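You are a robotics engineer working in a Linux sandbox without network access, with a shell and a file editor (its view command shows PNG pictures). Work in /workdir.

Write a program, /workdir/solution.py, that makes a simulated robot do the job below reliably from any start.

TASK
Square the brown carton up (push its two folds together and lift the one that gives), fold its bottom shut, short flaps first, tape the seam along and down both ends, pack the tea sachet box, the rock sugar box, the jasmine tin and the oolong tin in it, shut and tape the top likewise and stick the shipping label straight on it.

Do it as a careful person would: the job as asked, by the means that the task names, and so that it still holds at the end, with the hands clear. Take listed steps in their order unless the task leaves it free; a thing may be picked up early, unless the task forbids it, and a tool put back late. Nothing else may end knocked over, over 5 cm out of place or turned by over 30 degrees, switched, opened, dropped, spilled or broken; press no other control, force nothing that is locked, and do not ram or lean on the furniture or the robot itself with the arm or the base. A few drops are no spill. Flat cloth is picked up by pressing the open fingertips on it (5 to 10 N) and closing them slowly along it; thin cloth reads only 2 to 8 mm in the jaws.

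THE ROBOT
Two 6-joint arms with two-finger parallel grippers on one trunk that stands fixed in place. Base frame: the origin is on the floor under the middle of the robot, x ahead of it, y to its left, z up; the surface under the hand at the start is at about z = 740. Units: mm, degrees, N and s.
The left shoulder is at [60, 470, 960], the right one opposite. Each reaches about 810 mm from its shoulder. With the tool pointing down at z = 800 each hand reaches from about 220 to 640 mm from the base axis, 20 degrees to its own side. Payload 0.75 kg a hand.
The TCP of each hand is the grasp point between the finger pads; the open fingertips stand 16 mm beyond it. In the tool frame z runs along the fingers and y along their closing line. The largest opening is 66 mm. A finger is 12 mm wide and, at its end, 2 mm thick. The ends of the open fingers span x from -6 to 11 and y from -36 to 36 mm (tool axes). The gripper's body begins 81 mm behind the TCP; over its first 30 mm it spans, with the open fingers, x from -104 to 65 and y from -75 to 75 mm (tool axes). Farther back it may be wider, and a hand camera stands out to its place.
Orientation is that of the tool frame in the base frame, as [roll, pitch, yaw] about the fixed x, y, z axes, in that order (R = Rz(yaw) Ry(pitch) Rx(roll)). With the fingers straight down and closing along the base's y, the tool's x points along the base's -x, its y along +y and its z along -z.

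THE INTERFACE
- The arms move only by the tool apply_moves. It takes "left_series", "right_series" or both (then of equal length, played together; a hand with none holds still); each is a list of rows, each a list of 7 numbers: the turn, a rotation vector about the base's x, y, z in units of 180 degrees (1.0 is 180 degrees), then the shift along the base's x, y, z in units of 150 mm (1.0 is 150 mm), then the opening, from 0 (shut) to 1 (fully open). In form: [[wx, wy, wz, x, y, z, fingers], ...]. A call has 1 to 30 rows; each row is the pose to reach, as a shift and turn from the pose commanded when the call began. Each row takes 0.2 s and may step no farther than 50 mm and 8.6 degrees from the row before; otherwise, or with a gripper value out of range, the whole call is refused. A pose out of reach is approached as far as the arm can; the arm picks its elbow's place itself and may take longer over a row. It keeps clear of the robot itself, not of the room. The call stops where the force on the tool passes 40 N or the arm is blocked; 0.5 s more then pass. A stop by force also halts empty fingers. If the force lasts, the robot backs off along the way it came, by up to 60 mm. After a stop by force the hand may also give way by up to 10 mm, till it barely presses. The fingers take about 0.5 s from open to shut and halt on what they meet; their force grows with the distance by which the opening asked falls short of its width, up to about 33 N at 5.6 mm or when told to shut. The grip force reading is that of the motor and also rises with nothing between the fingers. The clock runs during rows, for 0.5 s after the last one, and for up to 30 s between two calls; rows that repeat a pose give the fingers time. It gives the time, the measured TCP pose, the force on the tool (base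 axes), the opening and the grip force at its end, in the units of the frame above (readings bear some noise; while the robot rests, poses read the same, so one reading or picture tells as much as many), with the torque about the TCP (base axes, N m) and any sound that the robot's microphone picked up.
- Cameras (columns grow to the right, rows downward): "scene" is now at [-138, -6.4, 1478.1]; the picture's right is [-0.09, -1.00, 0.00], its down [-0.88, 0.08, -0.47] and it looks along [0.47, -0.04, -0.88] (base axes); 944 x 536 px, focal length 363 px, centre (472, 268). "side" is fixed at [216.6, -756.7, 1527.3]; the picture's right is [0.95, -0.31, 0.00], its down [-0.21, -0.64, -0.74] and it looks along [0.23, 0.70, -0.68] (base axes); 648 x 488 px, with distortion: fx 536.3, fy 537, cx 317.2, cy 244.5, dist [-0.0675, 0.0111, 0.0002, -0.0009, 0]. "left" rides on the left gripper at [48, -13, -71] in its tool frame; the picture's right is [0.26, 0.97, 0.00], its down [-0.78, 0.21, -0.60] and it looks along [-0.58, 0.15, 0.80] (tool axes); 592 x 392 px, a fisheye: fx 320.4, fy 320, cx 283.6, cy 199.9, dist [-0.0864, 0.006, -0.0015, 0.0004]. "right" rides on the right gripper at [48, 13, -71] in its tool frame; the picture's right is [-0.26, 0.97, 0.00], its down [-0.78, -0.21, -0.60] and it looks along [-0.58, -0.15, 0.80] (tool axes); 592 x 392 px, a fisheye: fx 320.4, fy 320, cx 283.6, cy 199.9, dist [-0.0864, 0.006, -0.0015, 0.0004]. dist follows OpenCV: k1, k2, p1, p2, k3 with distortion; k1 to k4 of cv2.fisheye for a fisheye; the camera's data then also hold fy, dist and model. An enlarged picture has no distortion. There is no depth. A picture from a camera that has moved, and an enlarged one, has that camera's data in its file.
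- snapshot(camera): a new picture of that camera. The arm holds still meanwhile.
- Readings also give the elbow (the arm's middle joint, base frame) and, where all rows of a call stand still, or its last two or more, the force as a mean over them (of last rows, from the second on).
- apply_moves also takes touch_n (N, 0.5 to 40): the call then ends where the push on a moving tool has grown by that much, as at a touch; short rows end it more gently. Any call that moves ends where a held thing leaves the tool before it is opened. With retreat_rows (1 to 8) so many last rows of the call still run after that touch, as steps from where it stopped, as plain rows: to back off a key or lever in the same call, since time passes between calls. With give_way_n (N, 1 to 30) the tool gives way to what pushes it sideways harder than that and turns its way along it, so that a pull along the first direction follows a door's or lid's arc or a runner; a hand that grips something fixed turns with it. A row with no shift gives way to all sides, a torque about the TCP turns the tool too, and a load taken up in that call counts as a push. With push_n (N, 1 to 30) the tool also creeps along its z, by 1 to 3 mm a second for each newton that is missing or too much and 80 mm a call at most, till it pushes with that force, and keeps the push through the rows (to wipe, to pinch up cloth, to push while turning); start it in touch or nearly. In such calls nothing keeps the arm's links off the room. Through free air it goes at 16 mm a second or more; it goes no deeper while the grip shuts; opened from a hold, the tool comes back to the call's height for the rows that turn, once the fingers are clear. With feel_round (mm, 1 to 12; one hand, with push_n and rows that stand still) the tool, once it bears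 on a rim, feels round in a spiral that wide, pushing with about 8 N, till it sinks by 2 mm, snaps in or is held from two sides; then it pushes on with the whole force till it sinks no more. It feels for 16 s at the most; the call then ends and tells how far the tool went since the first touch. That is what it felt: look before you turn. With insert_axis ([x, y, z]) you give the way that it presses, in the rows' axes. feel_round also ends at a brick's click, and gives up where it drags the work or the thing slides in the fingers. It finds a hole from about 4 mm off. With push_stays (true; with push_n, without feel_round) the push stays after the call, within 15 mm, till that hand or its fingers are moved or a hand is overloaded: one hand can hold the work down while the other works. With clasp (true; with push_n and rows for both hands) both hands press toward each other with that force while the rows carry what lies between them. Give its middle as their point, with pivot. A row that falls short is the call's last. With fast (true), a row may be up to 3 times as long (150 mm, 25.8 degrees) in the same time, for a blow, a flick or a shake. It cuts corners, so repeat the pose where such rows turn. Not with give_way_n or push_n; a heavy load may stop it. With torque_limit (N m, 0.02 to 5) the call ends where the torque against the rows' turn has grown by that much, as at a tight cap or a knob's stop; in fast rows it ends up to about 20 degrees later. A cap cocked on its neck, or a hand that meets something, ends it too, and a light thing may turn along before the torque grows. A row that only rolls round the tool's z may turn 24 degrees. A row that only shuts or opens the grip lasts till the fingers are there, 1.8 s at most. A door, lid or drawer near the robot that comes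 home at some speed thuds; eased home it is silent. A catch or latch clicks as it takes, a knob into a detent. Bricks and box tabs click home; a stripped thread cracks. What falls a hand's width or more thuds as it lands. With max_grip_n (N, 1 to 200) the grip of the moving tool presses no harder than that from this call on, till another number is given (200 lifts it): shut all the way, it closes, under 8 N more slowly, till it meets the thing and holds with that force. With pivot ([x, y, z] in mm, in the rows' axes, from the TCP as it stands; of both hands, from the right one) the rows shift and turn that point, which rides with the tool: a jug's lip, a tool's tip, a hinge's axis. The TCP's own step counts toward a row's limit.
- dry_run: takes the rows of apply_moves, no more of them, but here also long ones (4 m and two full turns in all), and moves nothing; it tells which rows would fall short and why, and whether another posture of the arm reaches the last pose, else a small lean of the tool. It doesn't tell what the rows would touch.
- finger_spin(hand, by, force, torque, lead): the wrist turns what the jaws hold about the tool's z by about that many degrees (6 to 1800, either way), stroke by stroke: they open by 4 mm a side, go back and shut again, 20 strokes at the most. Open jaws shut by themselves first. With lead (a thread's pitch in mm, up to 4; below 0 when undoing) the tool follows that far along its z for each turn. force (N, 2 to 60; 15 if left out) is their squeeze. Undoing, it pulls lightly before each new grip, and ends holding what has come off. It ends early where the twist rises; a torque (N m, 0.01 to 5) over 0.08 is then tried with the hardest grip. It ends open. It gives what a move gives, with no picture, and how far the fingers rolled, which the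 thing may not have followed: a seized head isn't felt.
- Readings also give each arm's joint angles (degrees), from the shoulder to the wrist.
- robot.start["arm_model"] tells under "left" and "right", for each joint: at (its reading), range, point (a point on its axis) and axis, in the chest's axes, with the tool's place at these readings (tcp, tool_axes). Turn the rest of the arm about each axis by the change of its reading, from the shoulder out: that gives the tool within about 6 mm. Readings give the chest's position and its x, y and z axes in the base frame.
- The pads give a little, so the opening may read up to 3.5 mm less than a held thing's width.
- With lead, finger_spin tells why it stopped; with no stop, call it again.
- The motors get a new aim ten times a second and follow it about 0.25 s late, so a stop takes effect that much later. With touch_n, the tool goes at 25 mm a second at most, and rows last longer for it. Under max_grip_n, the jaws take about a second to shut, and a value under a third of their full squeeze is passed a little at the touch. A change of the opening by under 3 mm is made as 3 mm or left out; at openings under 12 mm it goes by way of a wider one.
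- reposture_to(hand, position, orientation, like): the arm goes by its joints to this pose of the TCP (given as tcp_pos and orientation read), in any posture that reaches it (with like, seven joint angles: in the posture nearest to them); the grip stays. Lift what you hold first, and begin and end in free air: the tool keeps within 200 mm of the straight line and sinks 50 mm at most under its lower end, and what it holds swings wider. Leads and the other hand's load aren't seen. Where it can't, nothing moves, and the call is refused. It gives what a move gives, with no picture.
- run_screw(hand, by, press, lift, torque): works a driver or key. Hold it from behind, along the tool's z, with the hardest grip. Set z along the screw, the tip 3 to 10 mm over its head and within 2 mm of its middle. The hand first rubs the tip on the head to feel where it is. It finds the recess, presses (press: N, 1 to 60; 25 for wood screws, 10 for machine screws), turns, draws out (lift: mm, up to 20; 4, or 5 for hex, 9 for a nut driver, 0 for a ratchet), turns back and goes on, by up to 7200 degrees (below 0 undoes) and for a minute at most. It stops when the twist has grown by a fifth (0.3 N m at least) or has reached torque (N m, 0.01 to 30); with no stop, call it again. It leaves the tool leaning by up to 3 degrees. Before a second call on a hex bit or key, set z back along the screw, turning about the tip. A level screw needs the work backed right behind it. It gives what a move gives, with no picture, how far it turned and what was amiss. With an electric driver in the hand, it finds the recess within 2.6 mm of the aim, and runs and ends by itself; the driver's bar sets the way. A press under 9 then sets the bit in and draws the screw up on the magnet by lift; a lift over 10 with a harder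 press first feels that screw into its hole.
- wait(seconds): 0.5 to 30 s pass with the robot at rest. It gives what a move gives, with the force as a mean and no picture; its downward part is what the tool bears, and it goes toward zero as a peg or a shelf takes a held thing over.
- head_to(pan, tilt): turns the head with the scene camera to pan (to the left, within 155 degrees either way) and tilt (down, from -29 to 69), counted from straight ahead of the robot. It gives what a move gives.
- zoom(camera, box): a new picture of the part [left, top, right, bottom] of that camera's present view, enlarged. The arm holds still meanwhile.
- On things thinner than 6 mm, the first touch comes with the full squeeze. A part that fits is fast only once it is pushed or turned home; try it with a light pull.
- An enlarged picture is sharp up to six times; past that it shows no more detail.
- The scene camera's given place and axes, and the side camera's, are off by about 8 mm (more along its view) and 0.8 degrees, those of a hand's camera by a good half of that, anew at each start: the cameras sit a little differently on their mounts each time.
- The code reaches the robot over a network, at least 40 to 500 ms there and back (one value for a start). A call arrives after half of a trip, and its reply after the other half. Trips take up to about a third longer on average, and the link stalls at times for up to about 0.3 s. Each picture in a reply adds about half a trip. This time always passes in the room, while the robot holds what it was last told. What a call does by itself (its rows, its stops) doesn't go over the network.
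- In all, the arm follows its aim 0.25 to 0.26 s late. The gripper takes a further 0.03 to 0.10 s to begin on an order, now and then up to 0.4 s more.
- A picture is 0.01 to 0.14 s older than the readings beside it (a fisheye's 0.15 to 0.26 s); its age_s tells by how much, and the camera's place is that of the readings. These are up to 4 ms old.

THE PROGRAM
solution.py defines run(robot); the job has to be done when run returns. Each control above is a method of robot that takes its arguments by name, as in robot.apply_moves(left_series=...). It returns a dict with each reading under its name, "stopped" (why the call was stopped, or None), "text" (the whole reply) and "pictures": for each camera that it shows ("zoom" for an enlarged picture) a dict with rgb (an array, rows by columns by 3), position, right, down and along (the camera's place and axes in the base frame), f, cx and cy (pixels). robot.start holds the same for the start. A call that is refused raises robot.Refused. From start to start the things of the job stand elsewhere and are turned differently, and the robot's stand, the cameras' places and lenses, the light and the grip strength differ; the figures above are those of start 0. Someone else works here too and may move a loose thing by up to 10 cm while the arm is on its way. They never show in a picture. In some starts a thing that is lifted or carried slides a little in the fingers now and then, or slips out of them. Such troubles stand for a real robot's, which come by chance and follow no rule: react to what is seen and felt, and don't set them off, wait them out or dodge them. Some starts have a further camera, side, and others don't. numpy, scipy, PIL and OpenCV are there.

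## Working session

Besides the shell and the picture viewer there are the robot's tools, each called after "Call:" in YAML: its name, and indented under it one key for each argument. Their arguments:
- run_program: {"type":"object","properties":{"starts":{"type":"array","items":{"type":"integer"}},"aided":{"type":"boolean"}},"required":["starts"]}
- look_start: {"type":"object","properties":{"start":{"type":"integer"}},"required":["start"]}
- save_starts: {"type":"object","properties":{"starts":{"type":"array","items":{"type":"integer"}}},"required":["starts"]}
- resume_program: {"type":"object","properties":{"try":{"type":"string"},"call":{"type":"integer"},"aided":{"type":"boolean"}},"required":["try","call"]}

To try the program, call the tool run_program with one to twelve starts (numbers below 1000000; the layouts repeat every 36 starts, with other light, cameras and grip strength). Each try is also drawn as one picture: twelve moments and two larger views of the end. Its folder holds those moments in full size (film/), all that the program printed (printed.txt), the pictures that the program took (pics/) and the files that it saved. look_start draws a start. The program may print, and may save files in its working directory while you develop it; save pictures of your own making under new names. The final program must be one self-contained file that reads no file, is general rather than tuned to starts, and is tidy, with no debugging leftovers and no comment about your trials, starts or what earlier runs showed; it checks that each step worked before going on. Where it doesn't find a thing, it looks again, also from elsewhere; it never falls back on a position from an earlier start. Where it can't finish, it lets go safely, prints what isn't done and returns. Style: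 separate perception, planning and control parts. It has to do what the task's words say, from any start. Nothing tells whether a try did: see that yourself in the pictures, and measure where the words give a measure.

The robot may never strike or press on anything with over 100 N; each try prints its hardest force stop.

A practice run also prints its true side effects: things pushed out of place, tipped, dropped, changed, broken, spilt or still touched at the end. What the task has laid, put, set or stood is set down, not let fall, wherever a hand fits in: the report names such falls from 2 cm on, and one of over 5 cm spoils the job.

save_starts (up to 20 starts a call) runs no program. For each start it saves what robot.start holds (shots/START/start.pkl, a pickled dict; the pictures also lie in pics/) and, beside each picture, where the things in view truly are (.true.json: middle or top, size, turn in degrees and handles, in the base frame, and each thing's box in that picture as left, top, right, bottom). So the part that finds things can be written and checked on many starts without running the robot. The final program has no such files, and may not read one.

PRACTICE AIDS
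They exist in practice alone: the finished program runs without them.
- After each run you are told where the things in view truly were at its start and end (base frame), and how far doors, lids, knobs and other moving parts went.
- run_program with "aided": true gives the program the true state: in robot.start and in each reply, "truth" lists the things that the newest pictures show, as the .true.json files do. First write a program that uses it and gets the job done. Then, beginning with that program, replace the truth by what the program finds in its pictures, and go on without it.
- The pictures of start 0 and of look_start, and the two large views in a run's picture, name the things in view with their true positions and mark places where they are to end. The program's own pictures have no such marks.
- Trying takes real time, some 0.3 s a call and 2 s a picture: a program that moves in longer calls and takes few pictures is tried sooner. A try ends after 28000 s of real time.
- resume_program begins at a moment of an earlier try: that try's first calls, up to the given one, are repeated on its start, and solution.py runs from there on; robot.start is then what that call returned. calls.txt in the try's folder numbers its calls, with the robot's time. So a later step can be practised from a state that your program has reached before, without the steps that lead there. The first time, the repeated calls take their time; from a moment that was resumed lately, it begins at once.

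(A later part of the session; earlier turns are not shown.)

```bash
cd /workdir && sed -n 1,520p src/i_job.py
```

```text
# ======================================================================================
# The job: its steps
# ======================================================================================

# Where the carton may stand for each part of the work: values of x, of y and of its heading, the best ones first.
SQUARING_PLACES = (375, 395, 360), (0, -20, 20, 45, 70), (0, -10, 10, -20)
WORK_PLACES = (350, 368, 332, 385, 315), (-20, 0, -40, 20, -60, 45, -85), (142, 135, 150, 125)
FLIP_PLACES = (350, 370, 330, 390, 310), (-20, 0, 20, 45), (90, 80, 100)
FLIPPED_PLACES = (350, 370, 330, 305, 280), (-20, 0, 20, 45, 70), (90, 78, 66)
OPEN_PLACES = (340, 355, 370, 325), (25, 40, 10, 55, -10), (134, 142, 124)
LABEL_PLACES = (350, 368, 332, 385), (-20, 0, -40, 20), (142, 135, 150, 120, 105)
SETTING = 3  # seconds for which a crease is held bent, so that it springs back less


class Job(Crew):
    """Each step first looks at how things stand, so that it can be tried again; it raises Trouble if it fails."""

    def __init__(self, robot):
        super().__init__(robot)
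        self.held = {}  # for each hand that carries something, its name and how it lies in the tool
        self.packed = []
        self.roller = None  # gives the right hand's goal for a station of the tape's run
        self.crowding = 0  # how far the goods may lie in the way, where the table is small

    def steps(self):
        return [('look the table over', self.survey), ('clear the goods out of the way', self.clear_table),
                ('square the carton up', self.square_up), ('stand it bottom up', self.stand_up),
                ('fold its bottom shut', self.shut_bottom), ('tape the bottom', self.tape),
                ('turn the carton upright', self.turn_over), ('open its top wide', self.splay),
                ('pack the goods', self.pack), ('shut the top', self.shut_top), ('tape the top', self.tape),
                ('stick the label on', self.label), ('take the hands away', self.park)]

    def persist(self, step, tries=4):
        for left in reversed(range(tries)):
            try:
                return step()
            except Trouble:
                self.withdraw()
                if not left:
                    raise

    def withdraw(self):
        """Frees the hands after a mishap; only the tape gun and the label stay in theirs."""
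        for hand in (RIGHT, LEFT):
            name, filled = self.held.get(hand, [None])[0], self.motion[hand].opening > 10
            if name in GOODS and filled:
                self.motion.feel(hand, -Z, 250, step=6)
            if name != LABEL and not (name == GUN and filled):
                self.held.pop(hand, None)
                self.loads.pop(hand, None)
            self.back_off(hand)

    def give_up(self):
        with contextlib.suppress(Trouble):
            if self.held.get(RIGHT, [None])[0] == GUN:
                self.lay_gun_down()
            self.park()

    def take(self, hand, name, held, balls):
        self.held[hand], self.loads[hand] = (name, held), balls

    def release(self, hand, opening):
        self.motion.grip(hand, opening, max_grip_n=200)
        self.held.pop(hand, None)
        self.loads.pop(hand, None)

    def check_width(self, hand, width, what, within=6):
        if abs(self.motion[hand].opening - width) > within:
            raise Trouble(f'the {hand} hand does not hold the {what}')

    def check_arrival(self, *hands, within=10):
        if any(np.linalg.norm(self.motion[hand].miss()) > within for hand in hands):
            raise Trouble('a hand was held back')

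    # ---- The goods

    def unpacked(self):
        return [name for name in GOODS if name not in self.packed]

    def pick_up(self, hand, name, held):
        grasp = holding(self.world[name], held, FULL_OPENING)
        self.motion.go(hand, raised(grasp, 45))
        self.motion.settle(hand)
        self.motion.go(hand, grasp, step=10, free=False)
        self.check_arrival(hand)
        self.motion.grip(hand, 0, max_grip_n=12)
        self.check_width(hand, width_in(held), name)
        self.take(hand, name, held, cover([held]))
        self.motion.shift(hand, Z * 62, step=15)

    def put_down(self, hand, goal):
        name, held = self.held[hand]
        self.motion.go(hand, raised(goal, 48))
        self.motion.go(hand, goal, step=8, free=False)
        self.check_width(hand, width_in(held), name)
        self.world[name] = Pose(self.motion[hand].p, goal.R).place(held)
        self.release(hand, min(width_in(held) + 9, FULL_OPENING))
        self.motion.shift(hand, Z * 52, step=15)

    def stow(self, name):
        hand, held, target = self.approach(name, partial(removals, self.world, name, self.crowding),
                                           lambda option: [carrying(option[0], self.world[name], *option[1:])])
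        self.pick_up(hand, name, held)
        end = raised(holding(target, held), 2)
        self.motion.go(hand, raised(end, 60), step=18)
        self.put_down(hand, end)
        self.world[name] = target

    def drag(self, ways):
        """Sets the fingertips on what lies under them, and draws that along."""
        motion, pressed = self.motion, {}
        for hand, (_, first, *others), *_ in ways:
            motion.go(hand, raised(first, 14))
            if not motion.feel(hand, -Z, 24, point=HEEL):
                raise Trouble('there is nothing under the fingers')
            level = (motion[hand].at(HEEL) - first.p - first.R @ HEEL)[2]
            pressed[hand] = [raised(goal, level)._replace(force=-Z * 6) for goal in (first, *others)]
            motion.go(hand, pressed[hand][0], free=False)
        motion.move(pressed, step=10, turn=3, free=False)
        motion.move({hand: [motion.shifted(hand, Z * up, force=NO_FORCE) for up in (0, 50)] for hand in pressed}, step=15)

    def pull(self, name):
        shift, lean = self.approach(name, partial(pulls, self.world, name), lambda pull: [pulling(self.world[name], *pull)])
        self.drag([pulling(self.world[name], shift, lean)])
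        self.world[name] = self.world[name]._replace(p=self.world[name].p + shift)

    def clear_table(self):
        """Brings the goods that are still to be packed to where they are handy but not in the way."""
        for _ in range(14):
            for name in self.take_stock(GUN, FEEDER, *self.unpacked()):
                self.locate(name)
            self.packed += [name for name in self.unpacked() if self.world.in_box(self.world[name].p)]
            astray = [name for name in self.unpacked() if not is_stowed(self.world[name], self.crowding, 12)]
            if not astray:
                return
            astray.sort(key=lambda name: -self.world[name].p[1])
            if name := next((name for name in astray if any(removals(self.world, name, self.crowding))), None):
                self.stow(name)
            elif name := next((name for name in astray if any(pulls(self.world, name))), None):
                self.pull(name)
            else:
                self.crowding = min(self.crowding + 20, 60)
        raise Trouble('the goods are still in the way')

    # ---- Erecting the carton

    def square_up(self):
        self.clear_table()
        for height in (6.5, 5.8, 7.3, 5, 6.5, 8):
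            if is_flat(self.inspect(loose=20)):
                self.bring_carton(SQUARING_PLACES, squaring_ways)
            if self.world[CARTON].opened > 78:
                return
            self.approach(CARTON, lambda: [None], lambda _: each_hand(beside_folds(self.world[CARTON], 14, 60)))
            tube = self.world[CARTON]
            if hold := self.push_folds(tube, height) if is_flat(tube) else self.meet_folds(tube):
                self.raise_fold(tube, *hold)
                self.world[CARTON] = tube._replace(opened=85)
        raise Trouble('the folds do not give')

    def span(self, tube):
        return (self.motion[LEFT].at(TOE) - self.motion[RIGHT].at(TOE)) @ tube.left

    def close_on_folds(self, tube, height):
        """The left fingertips stand on the table; the right ones, at this height, slide the carton up to them."""
        motion, arm = self.motion, self.motion[RIGHT]
        motion.together(beside_folds(tube, 10, 15))
        for hand in HANDS:
            motion.feel(hand, -Z, 25)
        tips = {hand: motion[hand].at(TOE) for hand in HANDS}
        motion.together({LEFT: at_fold(LEFT, tube, tips[LEFT], -Z * 4), RIGHT: at_fold(RIGHT, tube, tips[RIGHT] + Z * 11)},
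                        free=False)
        for inward in np.arange(0, 42, 3.5):
            motion.go(RIGHT, at_fold(RIGHT, tube, tips[RIGHT] + tube.left * inward + Z * height), free=False)
            miss = arm.miss(TOE)
            if self.span(tube) < 369 and miss @ tube.left > 4 or self.span(tube) < 355:
                break
            arm.steer(0.7 * (miss if self.span(tube) > 371 else Z * miss[2]))
        return {hand: tip + tube.left * (tube.left @ (motion[hand].at(TOE) - tip)) + Z * height * (hand == RIGHT)
                for hand, tip in tips.items()}

    def push_folds(self, tube, height):
        """Pushes the folds together and lifts the right one. If it gives, returns the foot and the hinge for raising it."""
        motion, left = self.motion, tube.left
        tips = self.close_on_folds(tube, height)

        def pushing(force):
            return {hand: at_fold(hand, tube, tips[hand], -left * OUTWARD[hand] * force - Z * 5 * (hand == LEFT))
                    for hand in HANDS}

        force = felt = 0
        while felt < 26.5 and force < 36 and self.span(tube) > 353:
            force += np.clip(28.5 - felt, 2, 8)
            motion.together(pushing(force), free=False)
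            felt = (motion[LEFT].force - motion[RIGHT].force) @ left / 2
        if self.span(tube) > 353:
            hinge = tips[RIGHT] + left * 150
            motion.go(RIGHT, on_arc(tube, hinge, 16, left * force), step=6, free=False)
            if self.span(tube) > 335:
                return motion[LEFT].at(TOE), hinge
        motion.move({hand: [motion.shifted(hand, by, force=NO_FORCE) for by in (Z * 0, Z * 25 + left * OUTWARD[hand] * 20)]
                     for hand in HANDS}, step=8)

    def meet_folds(self, tube):
        self.motion.together(beside_folds(tube, 14, 10))
        self.motion.together(beside_folds(tube, 2, 6), step=6, free=False)
        return tube.at(112, 6), tube.at(-112, 8)

    def raise_fold(self, tube, foot, hinge):
        """Raises the right fold, and bends the walls on so far that they spring back to square."""
        motion, left = self.motion, tube.left
        motion.together(*[raising_fold(tube, foot, hinge, angle) for angle in (24, 32, 45, 58, 70, 80) if angle > tube.opened],
                        step=8, free=False)
        motion.go(RIGHT, on_arc(tube, hinge, 90, left * 2 - Z * 11), step=8, free=False)
        motion.go(LEFT, motion.shifted(LEFT, left * 50 + Z * 5, force=NO_FORCE), step=6)
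        motion.shift(LEFT, Z * 150 + left * 20)
        motion.go(RIGHT, *[on_arc(tube, hinge, angle, (left * cos(angle) - Z * sin(angle)) * 7 - Z * 4)
                           for angle in (105, 120, 133, 142)], step=8, free=False)
        motion.rest(SETTING)
        motion.go(RIGHT, *[on_arc(tube, hinge, angle, up=(142 - angle) * 0.15) for angle in (130, 115, 100, 85)], step=8, free=False)
        motion.shift(RIGHT, Z * 60)

    def stand_up(self):
        """Tilts the carton up by its short flaps; that ends close to the robot, so it is then carried to its work place."""
        if isinstance(self.inspect(), Box):
            return
        self.square_up()
        ends = places(Box(0, 0, 90), (290, 310, 275), (0, -20, 20, 40), (90,))
        box = self.approach(CARTON, lambda: ends, lambda box: standing_ways(self.world[CARTON], box))
        motion, tube = self.motion, self.world[CARTON]
        place, _ = self.best_place(box, WORK_PLACES, [
            lambda place, wish=wish: leading_ways(box, place, BY_BOTH_ENDS) + wish(place) for wish in BOTTOM_WISHES])
        poses, ways = standing_up(tube, box), leading_ways(box, place, BY_BOTH_ENDS)
        try:
            motion.together(pinching_ends(poses[0], 50, 68, 8))
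            motion.together(pinching_ends(poses[0], 50), step=12, free=False)
            motion.together(*[pinching_ends(poses[0], opening) for opening in (12, 0, 0)], free=False)
            for hand in HANDS:
                self.check_width(hand, BOARD, 'flap', 3)
            motion.together(*[pinching_ends(pose, 0) for pose in poses[1:]], step=16, turn=4.5, free=False)
            for hand, goals, *_ in ways:
                motion.grip(hand, 26)
                self.pinch(hand, goals[1]._replace(opening=26))
            self.lead(ways)
        except Trouble:
            self.withdraw()
        if not isinstance(self.inspect(place, box, tube), Box):
            raise Trouble('the carton does not stand')

    # ---- Moving the carton

    def best_place(self, carton, spots, wishes):
        """A place with room for the ways that the first wish gives, else the second, and so on; and that wish."""
        options = [(place, wish) for wish in wishes for place in safe_places(self.world, carton, spots)]
        return choose(options, lambda option: option[1](option[0]), self.world.blocks(CARTON, *self.packed), 0.85)

    def bring_carton(self, spots, *wishes):
        """Brings the carton to where the ways that are to follow have room, unless they have it already."""
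        blocks, safe = self.world.blocks(CARTON, *self.packed), safe_places(self.world, self.world[CARTON], spots)

        def ready(wish, room):
            carton = self.world[CARTON]
            return (self.world.footing(carton) > min(0, *map(self.world.footing, safe)) - 12
                    and any(stands_at(carton, place, 30) for place in safe) and rate_all(wish(carton), blocks) > room)

        if ready(wishes[0], 0.7):
            return
        place, wish = self.best_place(self.world[CARTON], spots, wishes)
        room = rate_all(wish(place), blocks)
        for share in (0.7, 0.7, 0.6, 0.45, 0.3, 0.15, 0):
            if ready(wish, share * room):
                return
            carton = self.world[CARTON]
            mover = self.drag_flat if is_flat(carton) else self.slide_box if min(carton.flaps[2:]) > 30 else self.lead_box
            self.inspect(mover(place), loose=0.1 if is_flat(carton) else 5)
        raise Trouble('the carton does not come along')

    def drag_flat(self, place):
        end, ways = self.approach(CARTON, lambda: itertools.islice(drags(self.world, place), 1), lambda option: option[1])
        self.drag(ways)
        return end

    def lead_box(self, place):
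        grips = self.approach(CARTON, lambda: flap_grips(self.world[CARTON]),
                              lambda grips: leading_ways(self.world[CARTON], place, grips), *self.packed)
        ways = leading_ways(self.world[CARTON], place, grips)
        for hand, goals, *_ in ways:
            self.motion.go(hand, goals[0])
            self.pinch(hand, goals[1])
        self.lead(ways)
        return place

    def pinch(self, hand, goal):
        self.motion.go(hand, goal, step=12, free=False)
        self.check_arrival(hand)
        self.motion.go(hand, *[goal._replace(opening=opening) for opening in (12, 0, 0)], free=False, max_grip_n=200)
        self.check_width(hand, BOARD, 'flap', 3)

    def lead(self, ways):
        """Moves the carton by the flaps that the hands hold, and lets go."""
        self.motion.move({hand: goals[2:-1] for hand, goals, *_ in ways}, step=12, turn=4, free=False)
        self.motion.move({hand: [goals[-2]._replace(opening=30)] * 2 for hand, goals, *_ in ways}, free=False)
        self.motion.move({hand: goals[-1:] for hand, goals, *_ in ways}, step=12)

    def slide_box(self, place):
        """Slides the shut carton between both hands."""
        self.approach(CARTON, lambda: [None], lambda _: sliding_ways(self.world[CARTON], place), *self.packed)
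        motion, stations = self.motion, shifts(self.world[CARTON], place)
        motion.together(clasping(stations[0], 14, up=55))
        motion.together(clasping(stations[0], 14), step=14, free=False)
        self.check_arrival(*HANDS, within=15)
        motion.together(clasping(stations[0]), clasping(stations[0], 0, 6), step=5, free=False)
        motion.together(*[clasping(box, 0, 6, 4) for box in stations], clasping(place, 0, 6), step=14, turn=4, free=False)
        motion.together(clasping(place), clasping(place, 25), clasping(place, 30, up=70), step=10)
        return place

    def turn_over(self):
        self.clear_table()
        if self.inspect().rim == UPRIGHT:
            return
        end, _ = self.best_place(self.world[CARTON]._replace(rim=UPRIGHT), FLIPPED_PLACES, [
            lambda end: flipping_ways(end._replace(x=350, y=0), end)])
        self.bring_carton(FLIP_PLACES, lambda box: flipping_ways(box, end))
        self.approach(CARTON, lambda: [None], lambda _: flipping_ways(self.world[CARTON], end))
        motion, start = self.motion, self.world[CARTON]
        try:
            motion.together(flipping(start, 90, 25, up=20), flipping(start, 90, 20))
            motion.settle(*HANDS)
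            motion.together(flipping(start, 90), flipping(start, 90, 0, 8), step=5, free=False)
            motion.together(*turning_over(start, end, 8), flipping(end, -90, 0, 8), step=14, turn=5, free=False)
            motion.together(flipping(end, -90), flipping(end, -90, 25), step=6)
            motion.together(flipping(end, -90, 60, up=150))
        except Trouble:
            self.withdraw()
        box = self.inspect(end.folded(0, 0, 0, 0)._replace(rim=UPRIGHT))
        if tape_shown(*self.close_pictures(CARTON), box._replace(rim=ON_FLAPS), 0):
            self.inspect(start._replace(x=box.x, y=box.y, yaw=box.yaw))
            raise Trouble('the carton was not turned over')

    # ---- The flaps

    def fold_short_flaps(self, rest):
        self.approach(CARTON, lambda: [None], lambda _: short_flap_ways(self.world[CARTON]), *self.packed)
        motion, box = self.motion, self.world[CARTON]
        motion.together(*[at_short_flap(box, *station) for station in SHORT_START])
        deep = SHORT_OVERBEND if box.rim == ON_FLAPS else ()
        motion.together(*[at_short_flap(box, *station) for station in (*SHORT_FOLD, *deep)], step=8, free=False)
        motion.rest(SETTING)
        motion.together(*[at_short_flap(box, *station) for station in SHORT_LEAVE], step=12)
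        box = self.inspect(box._replace(left=rest, right=rest), loose=(20, 20, 5, 5))
        if min(box.left, box.right) < rest - 25:
            raise Trouble('a short flap is not folded in')

    def shut_bottom(self):
        self.inspect(loose=15)
        self.bring_carton(WORK_PLACES, *BOTTOM_WISHES)
        self.fold_short_flaps(88)
        self.approach(CARTON, lambda: [None], lambda _: long_flap_ways(self.world[CARTON]))
        motion, box = self.motion, self.world[CARTON]
        motion.together(at_long_flaps(box, 0, 25))
        for angle in (15, 30, 45, 60, 75, 90, 100):
            motion.together(at_long_flaps(box, angle), step=8, free=False)
            self.check_arrival(*HANDS, within=18)
        motion.rest(SETTING)
        motion.together(*[at_long_flaps(box, *station) for station in LEAVING_FLAP], step=10)
        self.check_long_flaps(box, 53)

    def check_long_flaps(self, box, rest):
        box = self.inspect(box.folded(88, 88, rest, rest), loose=(1, 1, 20, 20))
        if min(box.far, box.near) < 33:
            raise Trouble('a long flap is not folded in')

    def splay(self):
        """Bends the long flaps outward, so that a hand fits between them."""
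        self.inspect(loose=15)
        self.bring_carton(OPEN_PLACES, lambda box: splaying_ways(box) + packing_ways(box._replace(near=-45)), splaying_ways)
        self.approach(CARTON, lambda: [None], lambda _: splaying_ways(self.world[CARTON]))
        box = self.world[CARTON]
        ways = {way.hand: way.goals for way in splaying_ways(box)}
        self.motion.move({hand: goals[:2] for hand, goals in ways.items()}, step=12)
        self.motion.move({hand: goals[2:] for hand, goals in ways.items()}, step=9)
        box = self.inspect(box._replace(far=-48, near=-48), loose=(5, 5, 20, 20))
        if max(box.far, box.near) > -35:
            raise Trouble('a long flap is not bent out')

    def pack(self):
        self.inspect()
        self.clear_table()
        self.bring_carton(OPEN_PLACES, packing_ways)
        self.approach(CARTON, lambda: [None], lambda _: packing_ways(self.world[CARTON])[:1], *self.packed)
        self.motion.go(RIGHT, steadying(self.world[CARTON], 50, 76))
        self.pinch(RIGHT, steadying(self.world[CARTON], 50))
        self.loads[RIGHT] = NO_BALLS
        self.locate(CARTON, loose=3)
        for name in self.unpacked():
            self.put_in(name, BERTHS[name])
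        self.release(RIGHT, 40)
        self.motion.go(RIGHT, backed(self.motion[RIGHT].goal, 70), step=14)
        self.check_contents()

    def check_contents(self):
        """What doesn't show in the carton may be hidden by its walls, so it only counts as left out if it is seen elsewhere."""
        self.inspect()
        picture, = self.close_pictures(CARTON)
        self.take_stock(*[name for name, kind in GOODS.items()
                          if not any(map(self.world.in_box, picture.patches(kind.paint, FLOOR + 2 * kind.half[2], 150)))])
        self.packed = [name for name in GOODS if self.world.in_box(self.world[name].p)]
        if self.unpacked():
            raise Trouble(f'the {self.unpacked()[0]} is not in the carton')

    def put_in(self, name, berth):
        motion, box = self.motion, self.world[CARTON]
        held = self.approach(name, lambda: grasps(self.world[name], [berth.lean]),
                             lambda held: [picking(LEFT, self.world[name], held)._replace(bend=1)])
        self.pick_up(LEFT, name, held)
        goals = setting_in(box, held, berth)
        self.begin([Way(LEFT, goals, bend=1)], CARTON, *GOODS)
        motion.go(LEFT, goals[1], step=18)
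        motion.settle(LEFT)
        self.put_down(LEFT, goals[-1])
        self.packed.append(name)
        if berth.shoved:
            motion.go(LEFT, *shoving(box, berth.shoved), step=9, free=False)
            self.world[name] = self.world[name]._replace(p=at_height(box.at(np.sign(berth.shoved) * 82), self.world[name].p[2]))
        motion.go(LEFT, goals[1]._replace(opening=None), goals[0]._replace(opening=None), step=18)

    def shut_top(self):
        """The short flaps spring up, so the right hand's rail holds them down till the far long flap is over them."""
        self.inspect(loose=15)
        self.bring_carton(WORK_PLACES, *TOP_WISHES)
        self.fold_short_flaps(58)
        self.approach(CARTON, lambda: [None], lambda _: shutting_ways(self.world[CARTON]), *self.packed)
        motion, box = self.motion, self.world[CARTON]
        motion.go(LEFT, far_flap(box, box.far, 32))
        motion.go(RIGHT, railing(box, 105))
        motion.settle(RIGHT)
        motion.go(RIGHT, railing(box, 50), railing(box, 25, 3), railing(box, 15, 5), railing(box, 4, 7), step=8, free=False)
        motion.go(LEFT, *[far_flap(box, angle) for angle in np.linspace(box.far, 50, 5)], step=10, free=False)
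        self.check_arrival(LEFT, within=18)
        motion.go(RIGHT, railing(box, 15, back=5), railing(box, 50, back=35), railing(box, 80, back=110), step=10)
        motion.go(LEFT, far_flap(box, 70), far_flap(box, 90, force=10), step=10, free=False)
        self.check_arrival(LEFT, within=18)
        self.world[CARTON] = box.folded(88, 88, 90, box.near)
        self.begin(shutting_ways(box)[2:], CARTON, *self.packed)
        motion.go(RIGHT, near_flap(box, box.near, 35))
        motion.go(RIGHT, *[near_flap(box, angle) for angle in np.linspace(box.near, 70, 6)], near_flap(box, 90, force=10),
                  step=10, free=False)
        self.check_arrival(RIGHT, within=18)
        motion.together(*[{LEFT: far_flap(box, *station), RIGHT: near_flap(box, *station)} for station in LEAVING_FLAP], step=10)
        self.check_long_flaps(box, 47)

    # ---- The tape

    def take_gun(self):
        options = list(itertools.product((10, 16, 6), (-45, -25, -65)))
        option = self.approach(GUN, lambda: options, lambda option: [fetching(self.world[GUN], *option)])
        motion, goals = self.motion, fetching(self.world[GUN], *option).goals
        for goal in goals[1:3]:
            motion.go(RIGHT, goal, step=12)
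            motion.settle(RIGHT)
        self.check_arrival(RIGHT)
        motion.go(RIGHT, *[goals[2]._replace(opening=opening) for opening in (25, 0, 0)], free=False, max_grip_n=200)
        self.check_width(RIGHT, 22, GUN, 4)
        self.take(RIGHT, GUN, GUN_HELD, gun_balls(GUN_HELD))
        motion.go(RIGHT, *goals[3:], step=15, free=False)

    def gauge_gun(self):
        """Looks how the gun lies in the hand, as it can slide and turn there."""
        arm, held = self.motion[RIGHT], self.held[RIGHT][1]
        self.check_width(RIGHT, 22, GUN, 5)
        tool = Pose(arm.p, arm.R)
        pictures = self.sight.pictures(tool.at(*held.p), 190, [RIGHT])
        held = find_gun_in_hand(pictures, tool, held, self.world.blocks(GUN)) or held
        self.take(RIGHT, GUN, held, gun_balls(held))
        return held

    def aim_gun(self, box, stations):
        """Makes up for the gun's turn in the hand as far as the arm can then still follow the stations."""
        held = self.gauge_gun()
        for share in (1, 0.7, 0.4, 0):
            self.roller = partial(rolling, box, eased(held, share))
            if self.motion.reaches({RIGHT: [self.roller(*station) for station in stations]}):
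                return
        raise Unreachable('the tape gun has turned too far in the hand')

    def roll(self, stations, normal, force, sunk=0):
        """Runs the roller along a face and presses on it, making up for the tape's drag and the grip's give."""
        arm = self.motion[RIGHT]
        for station in stations:
            goal = self.roller(*station)
            for _ in range(3):
                self.motion.go(RIGHT, goal._replace(p=goal.p - normal * sunk, force=-normal * force),
                               step=6, turn=3.5, free=False)
                miss = arm.miss(goal.point)
                sunk = np.clip(sunk + 0.7 * miss @ normal, -8, 18)
                arm.steer(0.7 * (miss - normal * (miss @ normal)))
                if np.linalg.norm(miss) < 7:
                    break
            if np.linalg.norm(miss) > 14:
                raise Trouble('the tape gun is off its track')
        return sunk

    def swing_gun(self, box, stations, trim):
        """Takes the roller through the air; of what was steered since the trim was taken, only the sideways part stays."""
        arm = self.motion[RIGHT]
        arm.steer(trim - arm.trim[0] + box.across * ((arm.trim[0] - trim) @ box.across))
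        self.motion.go(RIGHT, *[self.roller(*station) for station in stations], step=8, turn=4, free=False)

    def tape(self):
        if RIGHT in self.held:
            self.lay_gun_down()
        if self.is_taped():
            return
        self.bring_carton(WORK_PLACES, *TAPING_WISHES[1:])
        self.take_gun()
        motion, held = self.motion, self.gauge_gun()
        slant = self.approach(CARTON, lambda: SLANTS, lambda slant: taping_ways(self.world[CARTON], slant, held),
                              GUN, *self.packed)
```

```bash
cd /workdir && sed -n 520,700p src/i_job.py; cat src/h_crew.py
```

```text
                              GUN, *self.packed)
        box = self.world[CARTON]
        motion.go(LEFT, astride(box, 75))
        motion.settle(LEFT)
        self.loads[LEFT] = NO_BALLS
        motion.go(LEFT, *[astride(box, *station) for station in PRESSING_FLAPS], step=8, free=False)
        self.check_arrival(LEFT, within=12)
        self.world[CARTON] = box.folded(90, 90, 90, 90)
        box = self.locate(CARTON)
        self.run_tape(box, slant)
        motion.go(LEFT, motion.shifted(LEFT, Z * 70, force=NO_FORCE), step=10)
        del self.loads[LEFT]
        self.begin([Way(RIGHT, [self.roller(-250, 110, 100)], bend=-1)], GUN)
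        self.lay_gun_down()
        if not self.is_taped():
            raise Trouble('the tape does not run along the seam and down both ends')

    def is_taped(self):
        box = self.inspect(loose=(1, 1, 20, 20))
        near, = self.close_pictures(CARTON)
        if min(box.far, box.near) < 80 or not (tape_shown(near, box, 0) and tape_shown(near, box, 1)):
            return False
        options = itertools.product((35, 50), (0, 25, -25, 45), (0, 90, -90, 180))
        option = choose(options, lambda option: [Way(RIGHT, [viewing_end(box, *option)] * 2)], self.world.blocks())
        self.begin([Way(RIGHT, [viewing_end(box, *option)] * 2)])
        return tape_shown(self.sight.picture(self.sight.shot(RIGHT)), box, -1)

    def run_tape(self, box, slant):
        """Up one end, along the seam and down the other end, where the tape is cut."""
        motion = self.motion
        trim = self.start_tape(box, slant)
        self.swing_gun(box, over_edge(slant), trim)
        self.aim_gun(box, from_edge(box))
        sunk = self.roll(FIRST_HALF, Z, 7)
        motion.go(LEFT, motion.shifted(LEFT, Z * 45, force=NO_FORCE), step=10)
        motion.go(LEFT, motion.shifted(LEFT, box.across * 110 + Z * 10), beside_tape(box, 40))
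        motion.go(LEFT, beside_tape(box, 2), beside_tape(box, 0, 12), step=8, free=False)
        self.roll(SECOND_HALF, Z, 7, sunk)
        self.swing_gun(box, OFF_EDGE, trim)
        self.roll(OFF_EDGE[-1:], NO_FORCE, 0)
        sunk = self.roll(down_end(box), box.along, 6)
        motion.sounds.clear()
        for cut in CUTS:
            sunk = self.roll([cut], box.along, 4, sunk)
            if 'snap' in motion.sounds:
                break
        self.swing_gun(box, AFTER_END[:1], trim)
        motion.go(RIGHT, *[self.roller(*station) for station in AFTER_END[1:]])

    def start_tape(self, box, slant):
        """Rolls up the first end, harder each time, till the tape is heard to run. Returns the arm's trim in free air."""
        motion, (off, near) = self.motion, before_end(slant)
        motion.go(RIGHT, *[rolling(box, self.held[RIGHT][1], *station) for station in (ABOVE_END, off)])
        for force in (6.5, 8, 9.5):
            self.aim_gun(box, [near, *up_end(slant), *over_edge(slant)])
            motion.go(RIGHT, self.roller(*near))
            motion.settle(RIGHT, within=2)
            trim = motion[RIGHT].trim[0]
            motion.sounds.clear()
            sunk = self.roll(up_end(slant), -box.along, force)
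            self.roll([top_of_end(slant, sunk)], -box.along, force, sunk)
            if motion.sounds.count('rip') > 1:
                return trim
            self.swing_gun(box, [(-140, -15, slant), off], trim)
        raise Trouble('the tape does not stick')

    def lay_gun_down(self):
        motion, place, held = self.motion, self.world[GUN], self.gauge_gun()

        def way(option):
            share, turn, lean, spin = option
            goals = raising(place._replace(R=rot(Z, turn) @ place.R), eased(held, share), lean, spin, 0)[::-1]
            return Way(RIGHT, goals + [raised(goals[-1], 75)._replace(opening=50)], gun_balls(held), -1)

        options = itertools.product((1, 0.6), (0, 8, -8, 18, -18), (16, 10), (-45, -25, -65))
        goals = way(option := choose(options, lambda option: [way(option)], self.world.blocks(GUN), 0.6)).goals
        self.begin([way(option)], GUN)
        motion.settle(RIGHT)
        motion.go(RIGHT, *goals[1:-1], step=15, free=False)
        motion.grip(RIGHT, 30)
        self.release(RIGHT, 50)
        motion.go(RIGHT, goals[-1], step=20)
        self.locate(GUN, [RIGHT])

    # ---- The label

    def label(self):
        motion, box = self.motion, self.inspect(loose=0.1)
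        if RIGHT in self.held or not self.label_shown(box):
            if RIGHT not in self.held:
                self.take_label()
            self.lay_label()
            box = self.world[CARTON]
        else:
            self.begin([dabbing_way(box)], CARTON, *self.packed)
            self.dab(box, (40, 0), (0, 0))
        self.dab(box, *DABS)
        motion.go(LEFT, motion.shifted(LEFT, Z * 80, force=NO_FORCE))
        box = self.inspect(loose=0.1)
        label = self.label_shown(box)
        if not label or abs(wrap(heading(label.R[:, 0]) - box.yaw)) > 6:
            raise Trouble('the label does not lie straight on the carton')

    def label_shown(self, box):
        return find_label(self.close_pictures(CARTON), label_on(box), 0.1)

    def take_label(self):
        best = choose(LABEL_GRIPS, lambda grip: [peeling_way(self.world[FEEDER], grip)], self.world.blocks(FEEDER, CARTON))
        self.bring_carton(LABEL_PLACES, lambda box: [laying_way(box, best), dabbing_way(box)])
        grip = self.approach(FEEDER, lambda: LABEL_GRIPS, lambda grip: [
            peeling_way(self.world[FEEDER], grip), laying_way(self.world[CARTON], grip)], CARTON, *self.packed)
        motion, at = self.motion, partial(at_feeder, self.world[FEEDER], grip)
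        motion.go(RIGHT, at(-25, 3, 30))
        motion.settle(RIGHT)
        motion.go(RIGHT, at(17, -3, 30), step=10)
        motion.settle(RIGHT)
        motion.go(RIGHT, *[at(17, -3, opening) for opening in (12, 0, 0)], free=False, max_grip_n=200)
        self.take(RIGHT, LABEL, grip, vec((0, 0, 45, 45), (0, 0, 80, 45)))
        motion.go(RIGHT, at(10, 15, 0), at(0, 60, 0), at(-20, 130, 0), step=8, free=False)

    def lay_label(self):
        """Lets the label's free end down first; the left hand holds that while the right one lets go."""
        motion, grip = self.motion, self.held[RIGHT][1]
        self.approach(CARTON, lambda: [None], lambda _: [laying_way(self.world[CARTON], grip)], *self.packed)
        box = self.world[CARTON]
        motion.go(RIGHT, laying(box, grip, *LAYING[0]))
        motion.settle(RIGHT)
        wanted = label_on(box, *LAYING[0], 35)
        found = find_label(self.close_pictures(CARTON), wanted, 8)
        self.held.pop(RIGHT)
        self.loads[RIGHT] = NO_BALLS
        if found is None:
            raise Trouble('the label is not in the hand')
        aim = offset_against(box, wanted, found)
        motion.go(RIGHT, laying(aim, grip, *LAYING[0]), step=6)
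        motion.go(RIGHT, *[laying(aim, grip, *station) for station in LAYING[1:]], step=6, free=False)
        self.begin([dabbing_way(box)], CARTON, *self.packed)
        self.dab(box, (40, 0), (0, 0))
        self.release(RIGHT, 10)
        motion.go(RIGHT, *[laying(aim, grip, *station, 10) for station in LEAVING_LABEL], step=8, free=False)
        self.park(RIGHT)

    def dab(self, box, *spots):
        """Presses on these spots of the label in turn, as wiping would push the carton along."""
        for spot in spots:
            lifted = raised(self.motion[LEFT].goal, 14)._replace(force=NO_FORCE)
            self.motion.go(LEFT, lifted, dabbing(box, *spot, 14))
            self.motion.go(LEFT, dabbing(box, *spot, 2), dabbing(box, *spot, 0, 6), step=6, free=False)


def run(robot):
    job = Job(robot)
    steps = job.steps()
    for index, (_, step) in enumerate(steps):
        try:
            job.persist(step)
        except Trouble as trouble:
            job.give_up()
            print(f'Stopped, as {trouble}. Not done: ' + '; '.join(name for name, _ in steps[index:]))
            return
    print('The carton is packed, taped and labelled.')


# ======================================================================================
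# The job: finding things and getting to them
# ======================================================================================

SURVEY = vec((10, -25, 130, 0, 35, -15), (65, -20, 130, -15, 30, -5), (30, -5, 115, -30, 30, -100),
             (60, 5, 80, -55, 75, -110), (70, 10, 125, -80, 50, 120), (55, 22, 105, -90, 45, 125),
             (45, 0, 105, 30, 25, 125), (20, -15, 120, 85, 35, 125))
TABLE_PARTS = (vec(450, 300, 760), 230), (vec(480, -430, 760), 230), (vec(370, -40, 760), 220)
UNSEEN = {'table things': block((150, -700, 700), (800, 700, 830)), LEAFLET: block((520, -400, 700), (900, 400, 1010))}


class Crew:
    """The arms and the cameras, with what is known of the things on the table."""

    def __init__(self, robot):
        self.motion = Motion(robot)
        self.sight = Sight(self.motion)
        self.world = World(UNSEEN)
        self.loads = {}  # for each hand that is at work, the balls of what it carries

    def free_hands(self):
        return [hand for hand in HANDS if hand not in self.loads]

    def space(self, hand):
        other = self.motion[OTHER[hand]]
        return Space(hand, [TABLE_TOP, *self.world.blocks()],
                     arm_balls(other.hand, other.q, other.opening, self.loads.get(other.hand, NO_BALLS)),
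                     self.loads.get(hand, NO_BALLS))

    def travel(self, hand, q):
        arm = self.motion[hand]
        if np.abs(arm.plan_q - q).max() > 0.5:
            self.motion.follow(hand, self.space(hand).route(arm.plan_q, q, arm.goal.opening), 0.6 if hand in self.loads else 1)

    def park(self, *hands):
        for hand in hands or self.free_hands():
            self.travel(hand, PARKED)

    def begin(self, ways, *without):
        """Brings each hand to the start of its first way, in a posture from which it can follow that."""
        firsts = {way.hand: way for way in ways[::-1]}
        for hand, way in sorted(firsts.items()):
            q = rate(way, self.world.blocks(*without))[1]
            if q is None:
                raise Unreachable(f'there is no room for the {hand} arm')
            self.travel(hand, q)
            self.motion.go(hand, way.goals[0])
        return list(firsts)

    def calibrate(self):
        """Looks at the table from many sides, and learns from that how the joints and cameras truly sit."""
        calibration = self.sight.calibration
        self.motion.call('head_to', pan=0, tilt=52)
        self.park()
        calibration.add(self.sight.shot())
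        for part in ((vec(680, 0, 850), 200), *TABLE_PARTS):
            calibration.add(self.sight.enlarged(*part))
        for postures in (SURVEY, SURVEY + vec(-6, -5, 4, 10, 6, 20)):
            for hand in HANDS:
                for q in postures:
                    self.travel(hand, q)
                    calibration.add(self.sight.shot(hand))
                self.park(hand)
            if calibration.solve() < 2:
                break
        else:
            raise Trouble('the cameras could not be calibrated')
        for hand in HANDS:
            self.motion[hand].calibrate(calibration.offsets(hand))
        self.sight.balance()

    def survey(self):
        self.calibrate()
        self.world.table = find_table(self.sight.picture(self.sight.overview))
        self.world[LEAFLET] = find_leaflet(self.sight.calibration.cloud()) or UNSEEN[LEAFLET]
        unseen = self.world.pop('table things')
        missed = self.take_stock(GUN, FEEDER, CARTON, *GOODS)
        self.world['table things'] = unseen
        for name in missed:
            self.locate(name)
        del self.world['table things']

    def wide_pictures(self):
        return [self.sight.picture(self.sight.enlarged(*part)) for part in TABLE_PARTS]

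    def take_stock(self, *names):
        """Looks where these things are now. Returns the names of those that weren't seen."""
        self.park()
        pictures = self.wide_pictures()
        return [name for name in names if not self.note(name, pictures)]

    def note(self, name, pictures, loose=0.1):
        found = self.world.seek(name, pictures, loose)
        if found is not None:
            self.world[name] = found
        return found is not None

    def close_pictures(self, name, hands=()):
        corners = self.world.corners(name)
        return self.sight.pictures(corners.mean(axis=0), np.ptp(corners, axis=0).max() / 2 + 60, hands)

    def looks_for(self, name, hands):
        """Pictures of where a thing was, then of the whole table, then from the hands at other places."""
        if name in self.world:
            yield self.close_pictures(name, hands)
        self.park()
        wide = self.wide_pictures()
        yield wide
        for hand in self.free_hands():
            for q in SURVEY[::2]:
                if self.space(hand).clearance(q, FULL_OPENING) > MARGIN:
                    self.travel(hand, q)
                    yield [self.sight.picture(self.sight.shot(hand)), *wide]
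            self.park(hand)

    def locate(self, name, hands=(), loose=0.1):
        if not any(self.note(name, pictures, loose) for pictures in self.looks_for(name, hands)):
            raise Trouble(f'the {name} is not to be found')
        return self.world[name]

    def inspect(self, *guesses, loose=5):
        """Takes the free hands away and looks at the carton, which may be in the state of any of the guesses."""
        self.world[CARTON] = guesses[0] if guesses else self.world[CARTON]
        self.park()
        if len(guesses) > 1:
            pictures = self.close_pictures(CARTON)
            found = [World({**self.world, CARTON: guess}, self.world.table).seek(CARTON, pictures, loose)
                     for guess in guesses]
            self.world[CARTON] = max(filter(None, found), default=guesses[0],
                                     key=lambda carton: merit(agreement(carton.blocks(), pictures)))
        return self.locate(CARTON, loose=loose)

    def approach(self, name, options, ways_for, *without):
        """Brings the hands to the start of the best option's ways, and makes sure that the thing is still there."""
        for _ in range(3):
            option = choose(options(), ways_for, self.world.blocks(name, *without))
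            hands = self.begin(ways_for(option), name, *without)
            before = self.world.corners(name)
            self.locate(name, hands)
            if np.abs(self.world.corners(name) - before).max() < 20 and all(
                    np.linalg.norm(self.motion[way.hand].goal.p - way.goals[0].p) < 40 for way in ways_for(option)[:len(hands)]):
                return option
        raise Trouble(f'the {name} does not stay in its place')

    def back_off(self, hand):
        """Takes a hand away from what it touches, by the freest of a few short ways. One without a load opens first."""
        arm = self.motion[hand]
        arm.stay()
        ways = [-arm.R[:, 2], Z - arm.R[:, 2], Z]
        if hand in self.loads:
            ways.reverse()
        else:
            self.motion.grip(hand, min(arm.opening + 14, FULL_OPENING), max_grip_n=200)
        space = self.space(hand)
        ends = [arm.goal._replace(p=arm.goal.p + unit(way) * reach) for reach in (90, 45) for way in ways]
        ends = [(goal, arm.plan(self.motion.cut({hand: [goal]}, 28, 5)[hand])[-1][1])
                for goal in ends if self.motion.reaches({hand: [goal]})]
        if ends:
            self.motion.go(hand, max(ends, key=lambda end: min(space.clearance(end[1], arm.opening), MARGIN))[0], step=12)
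```

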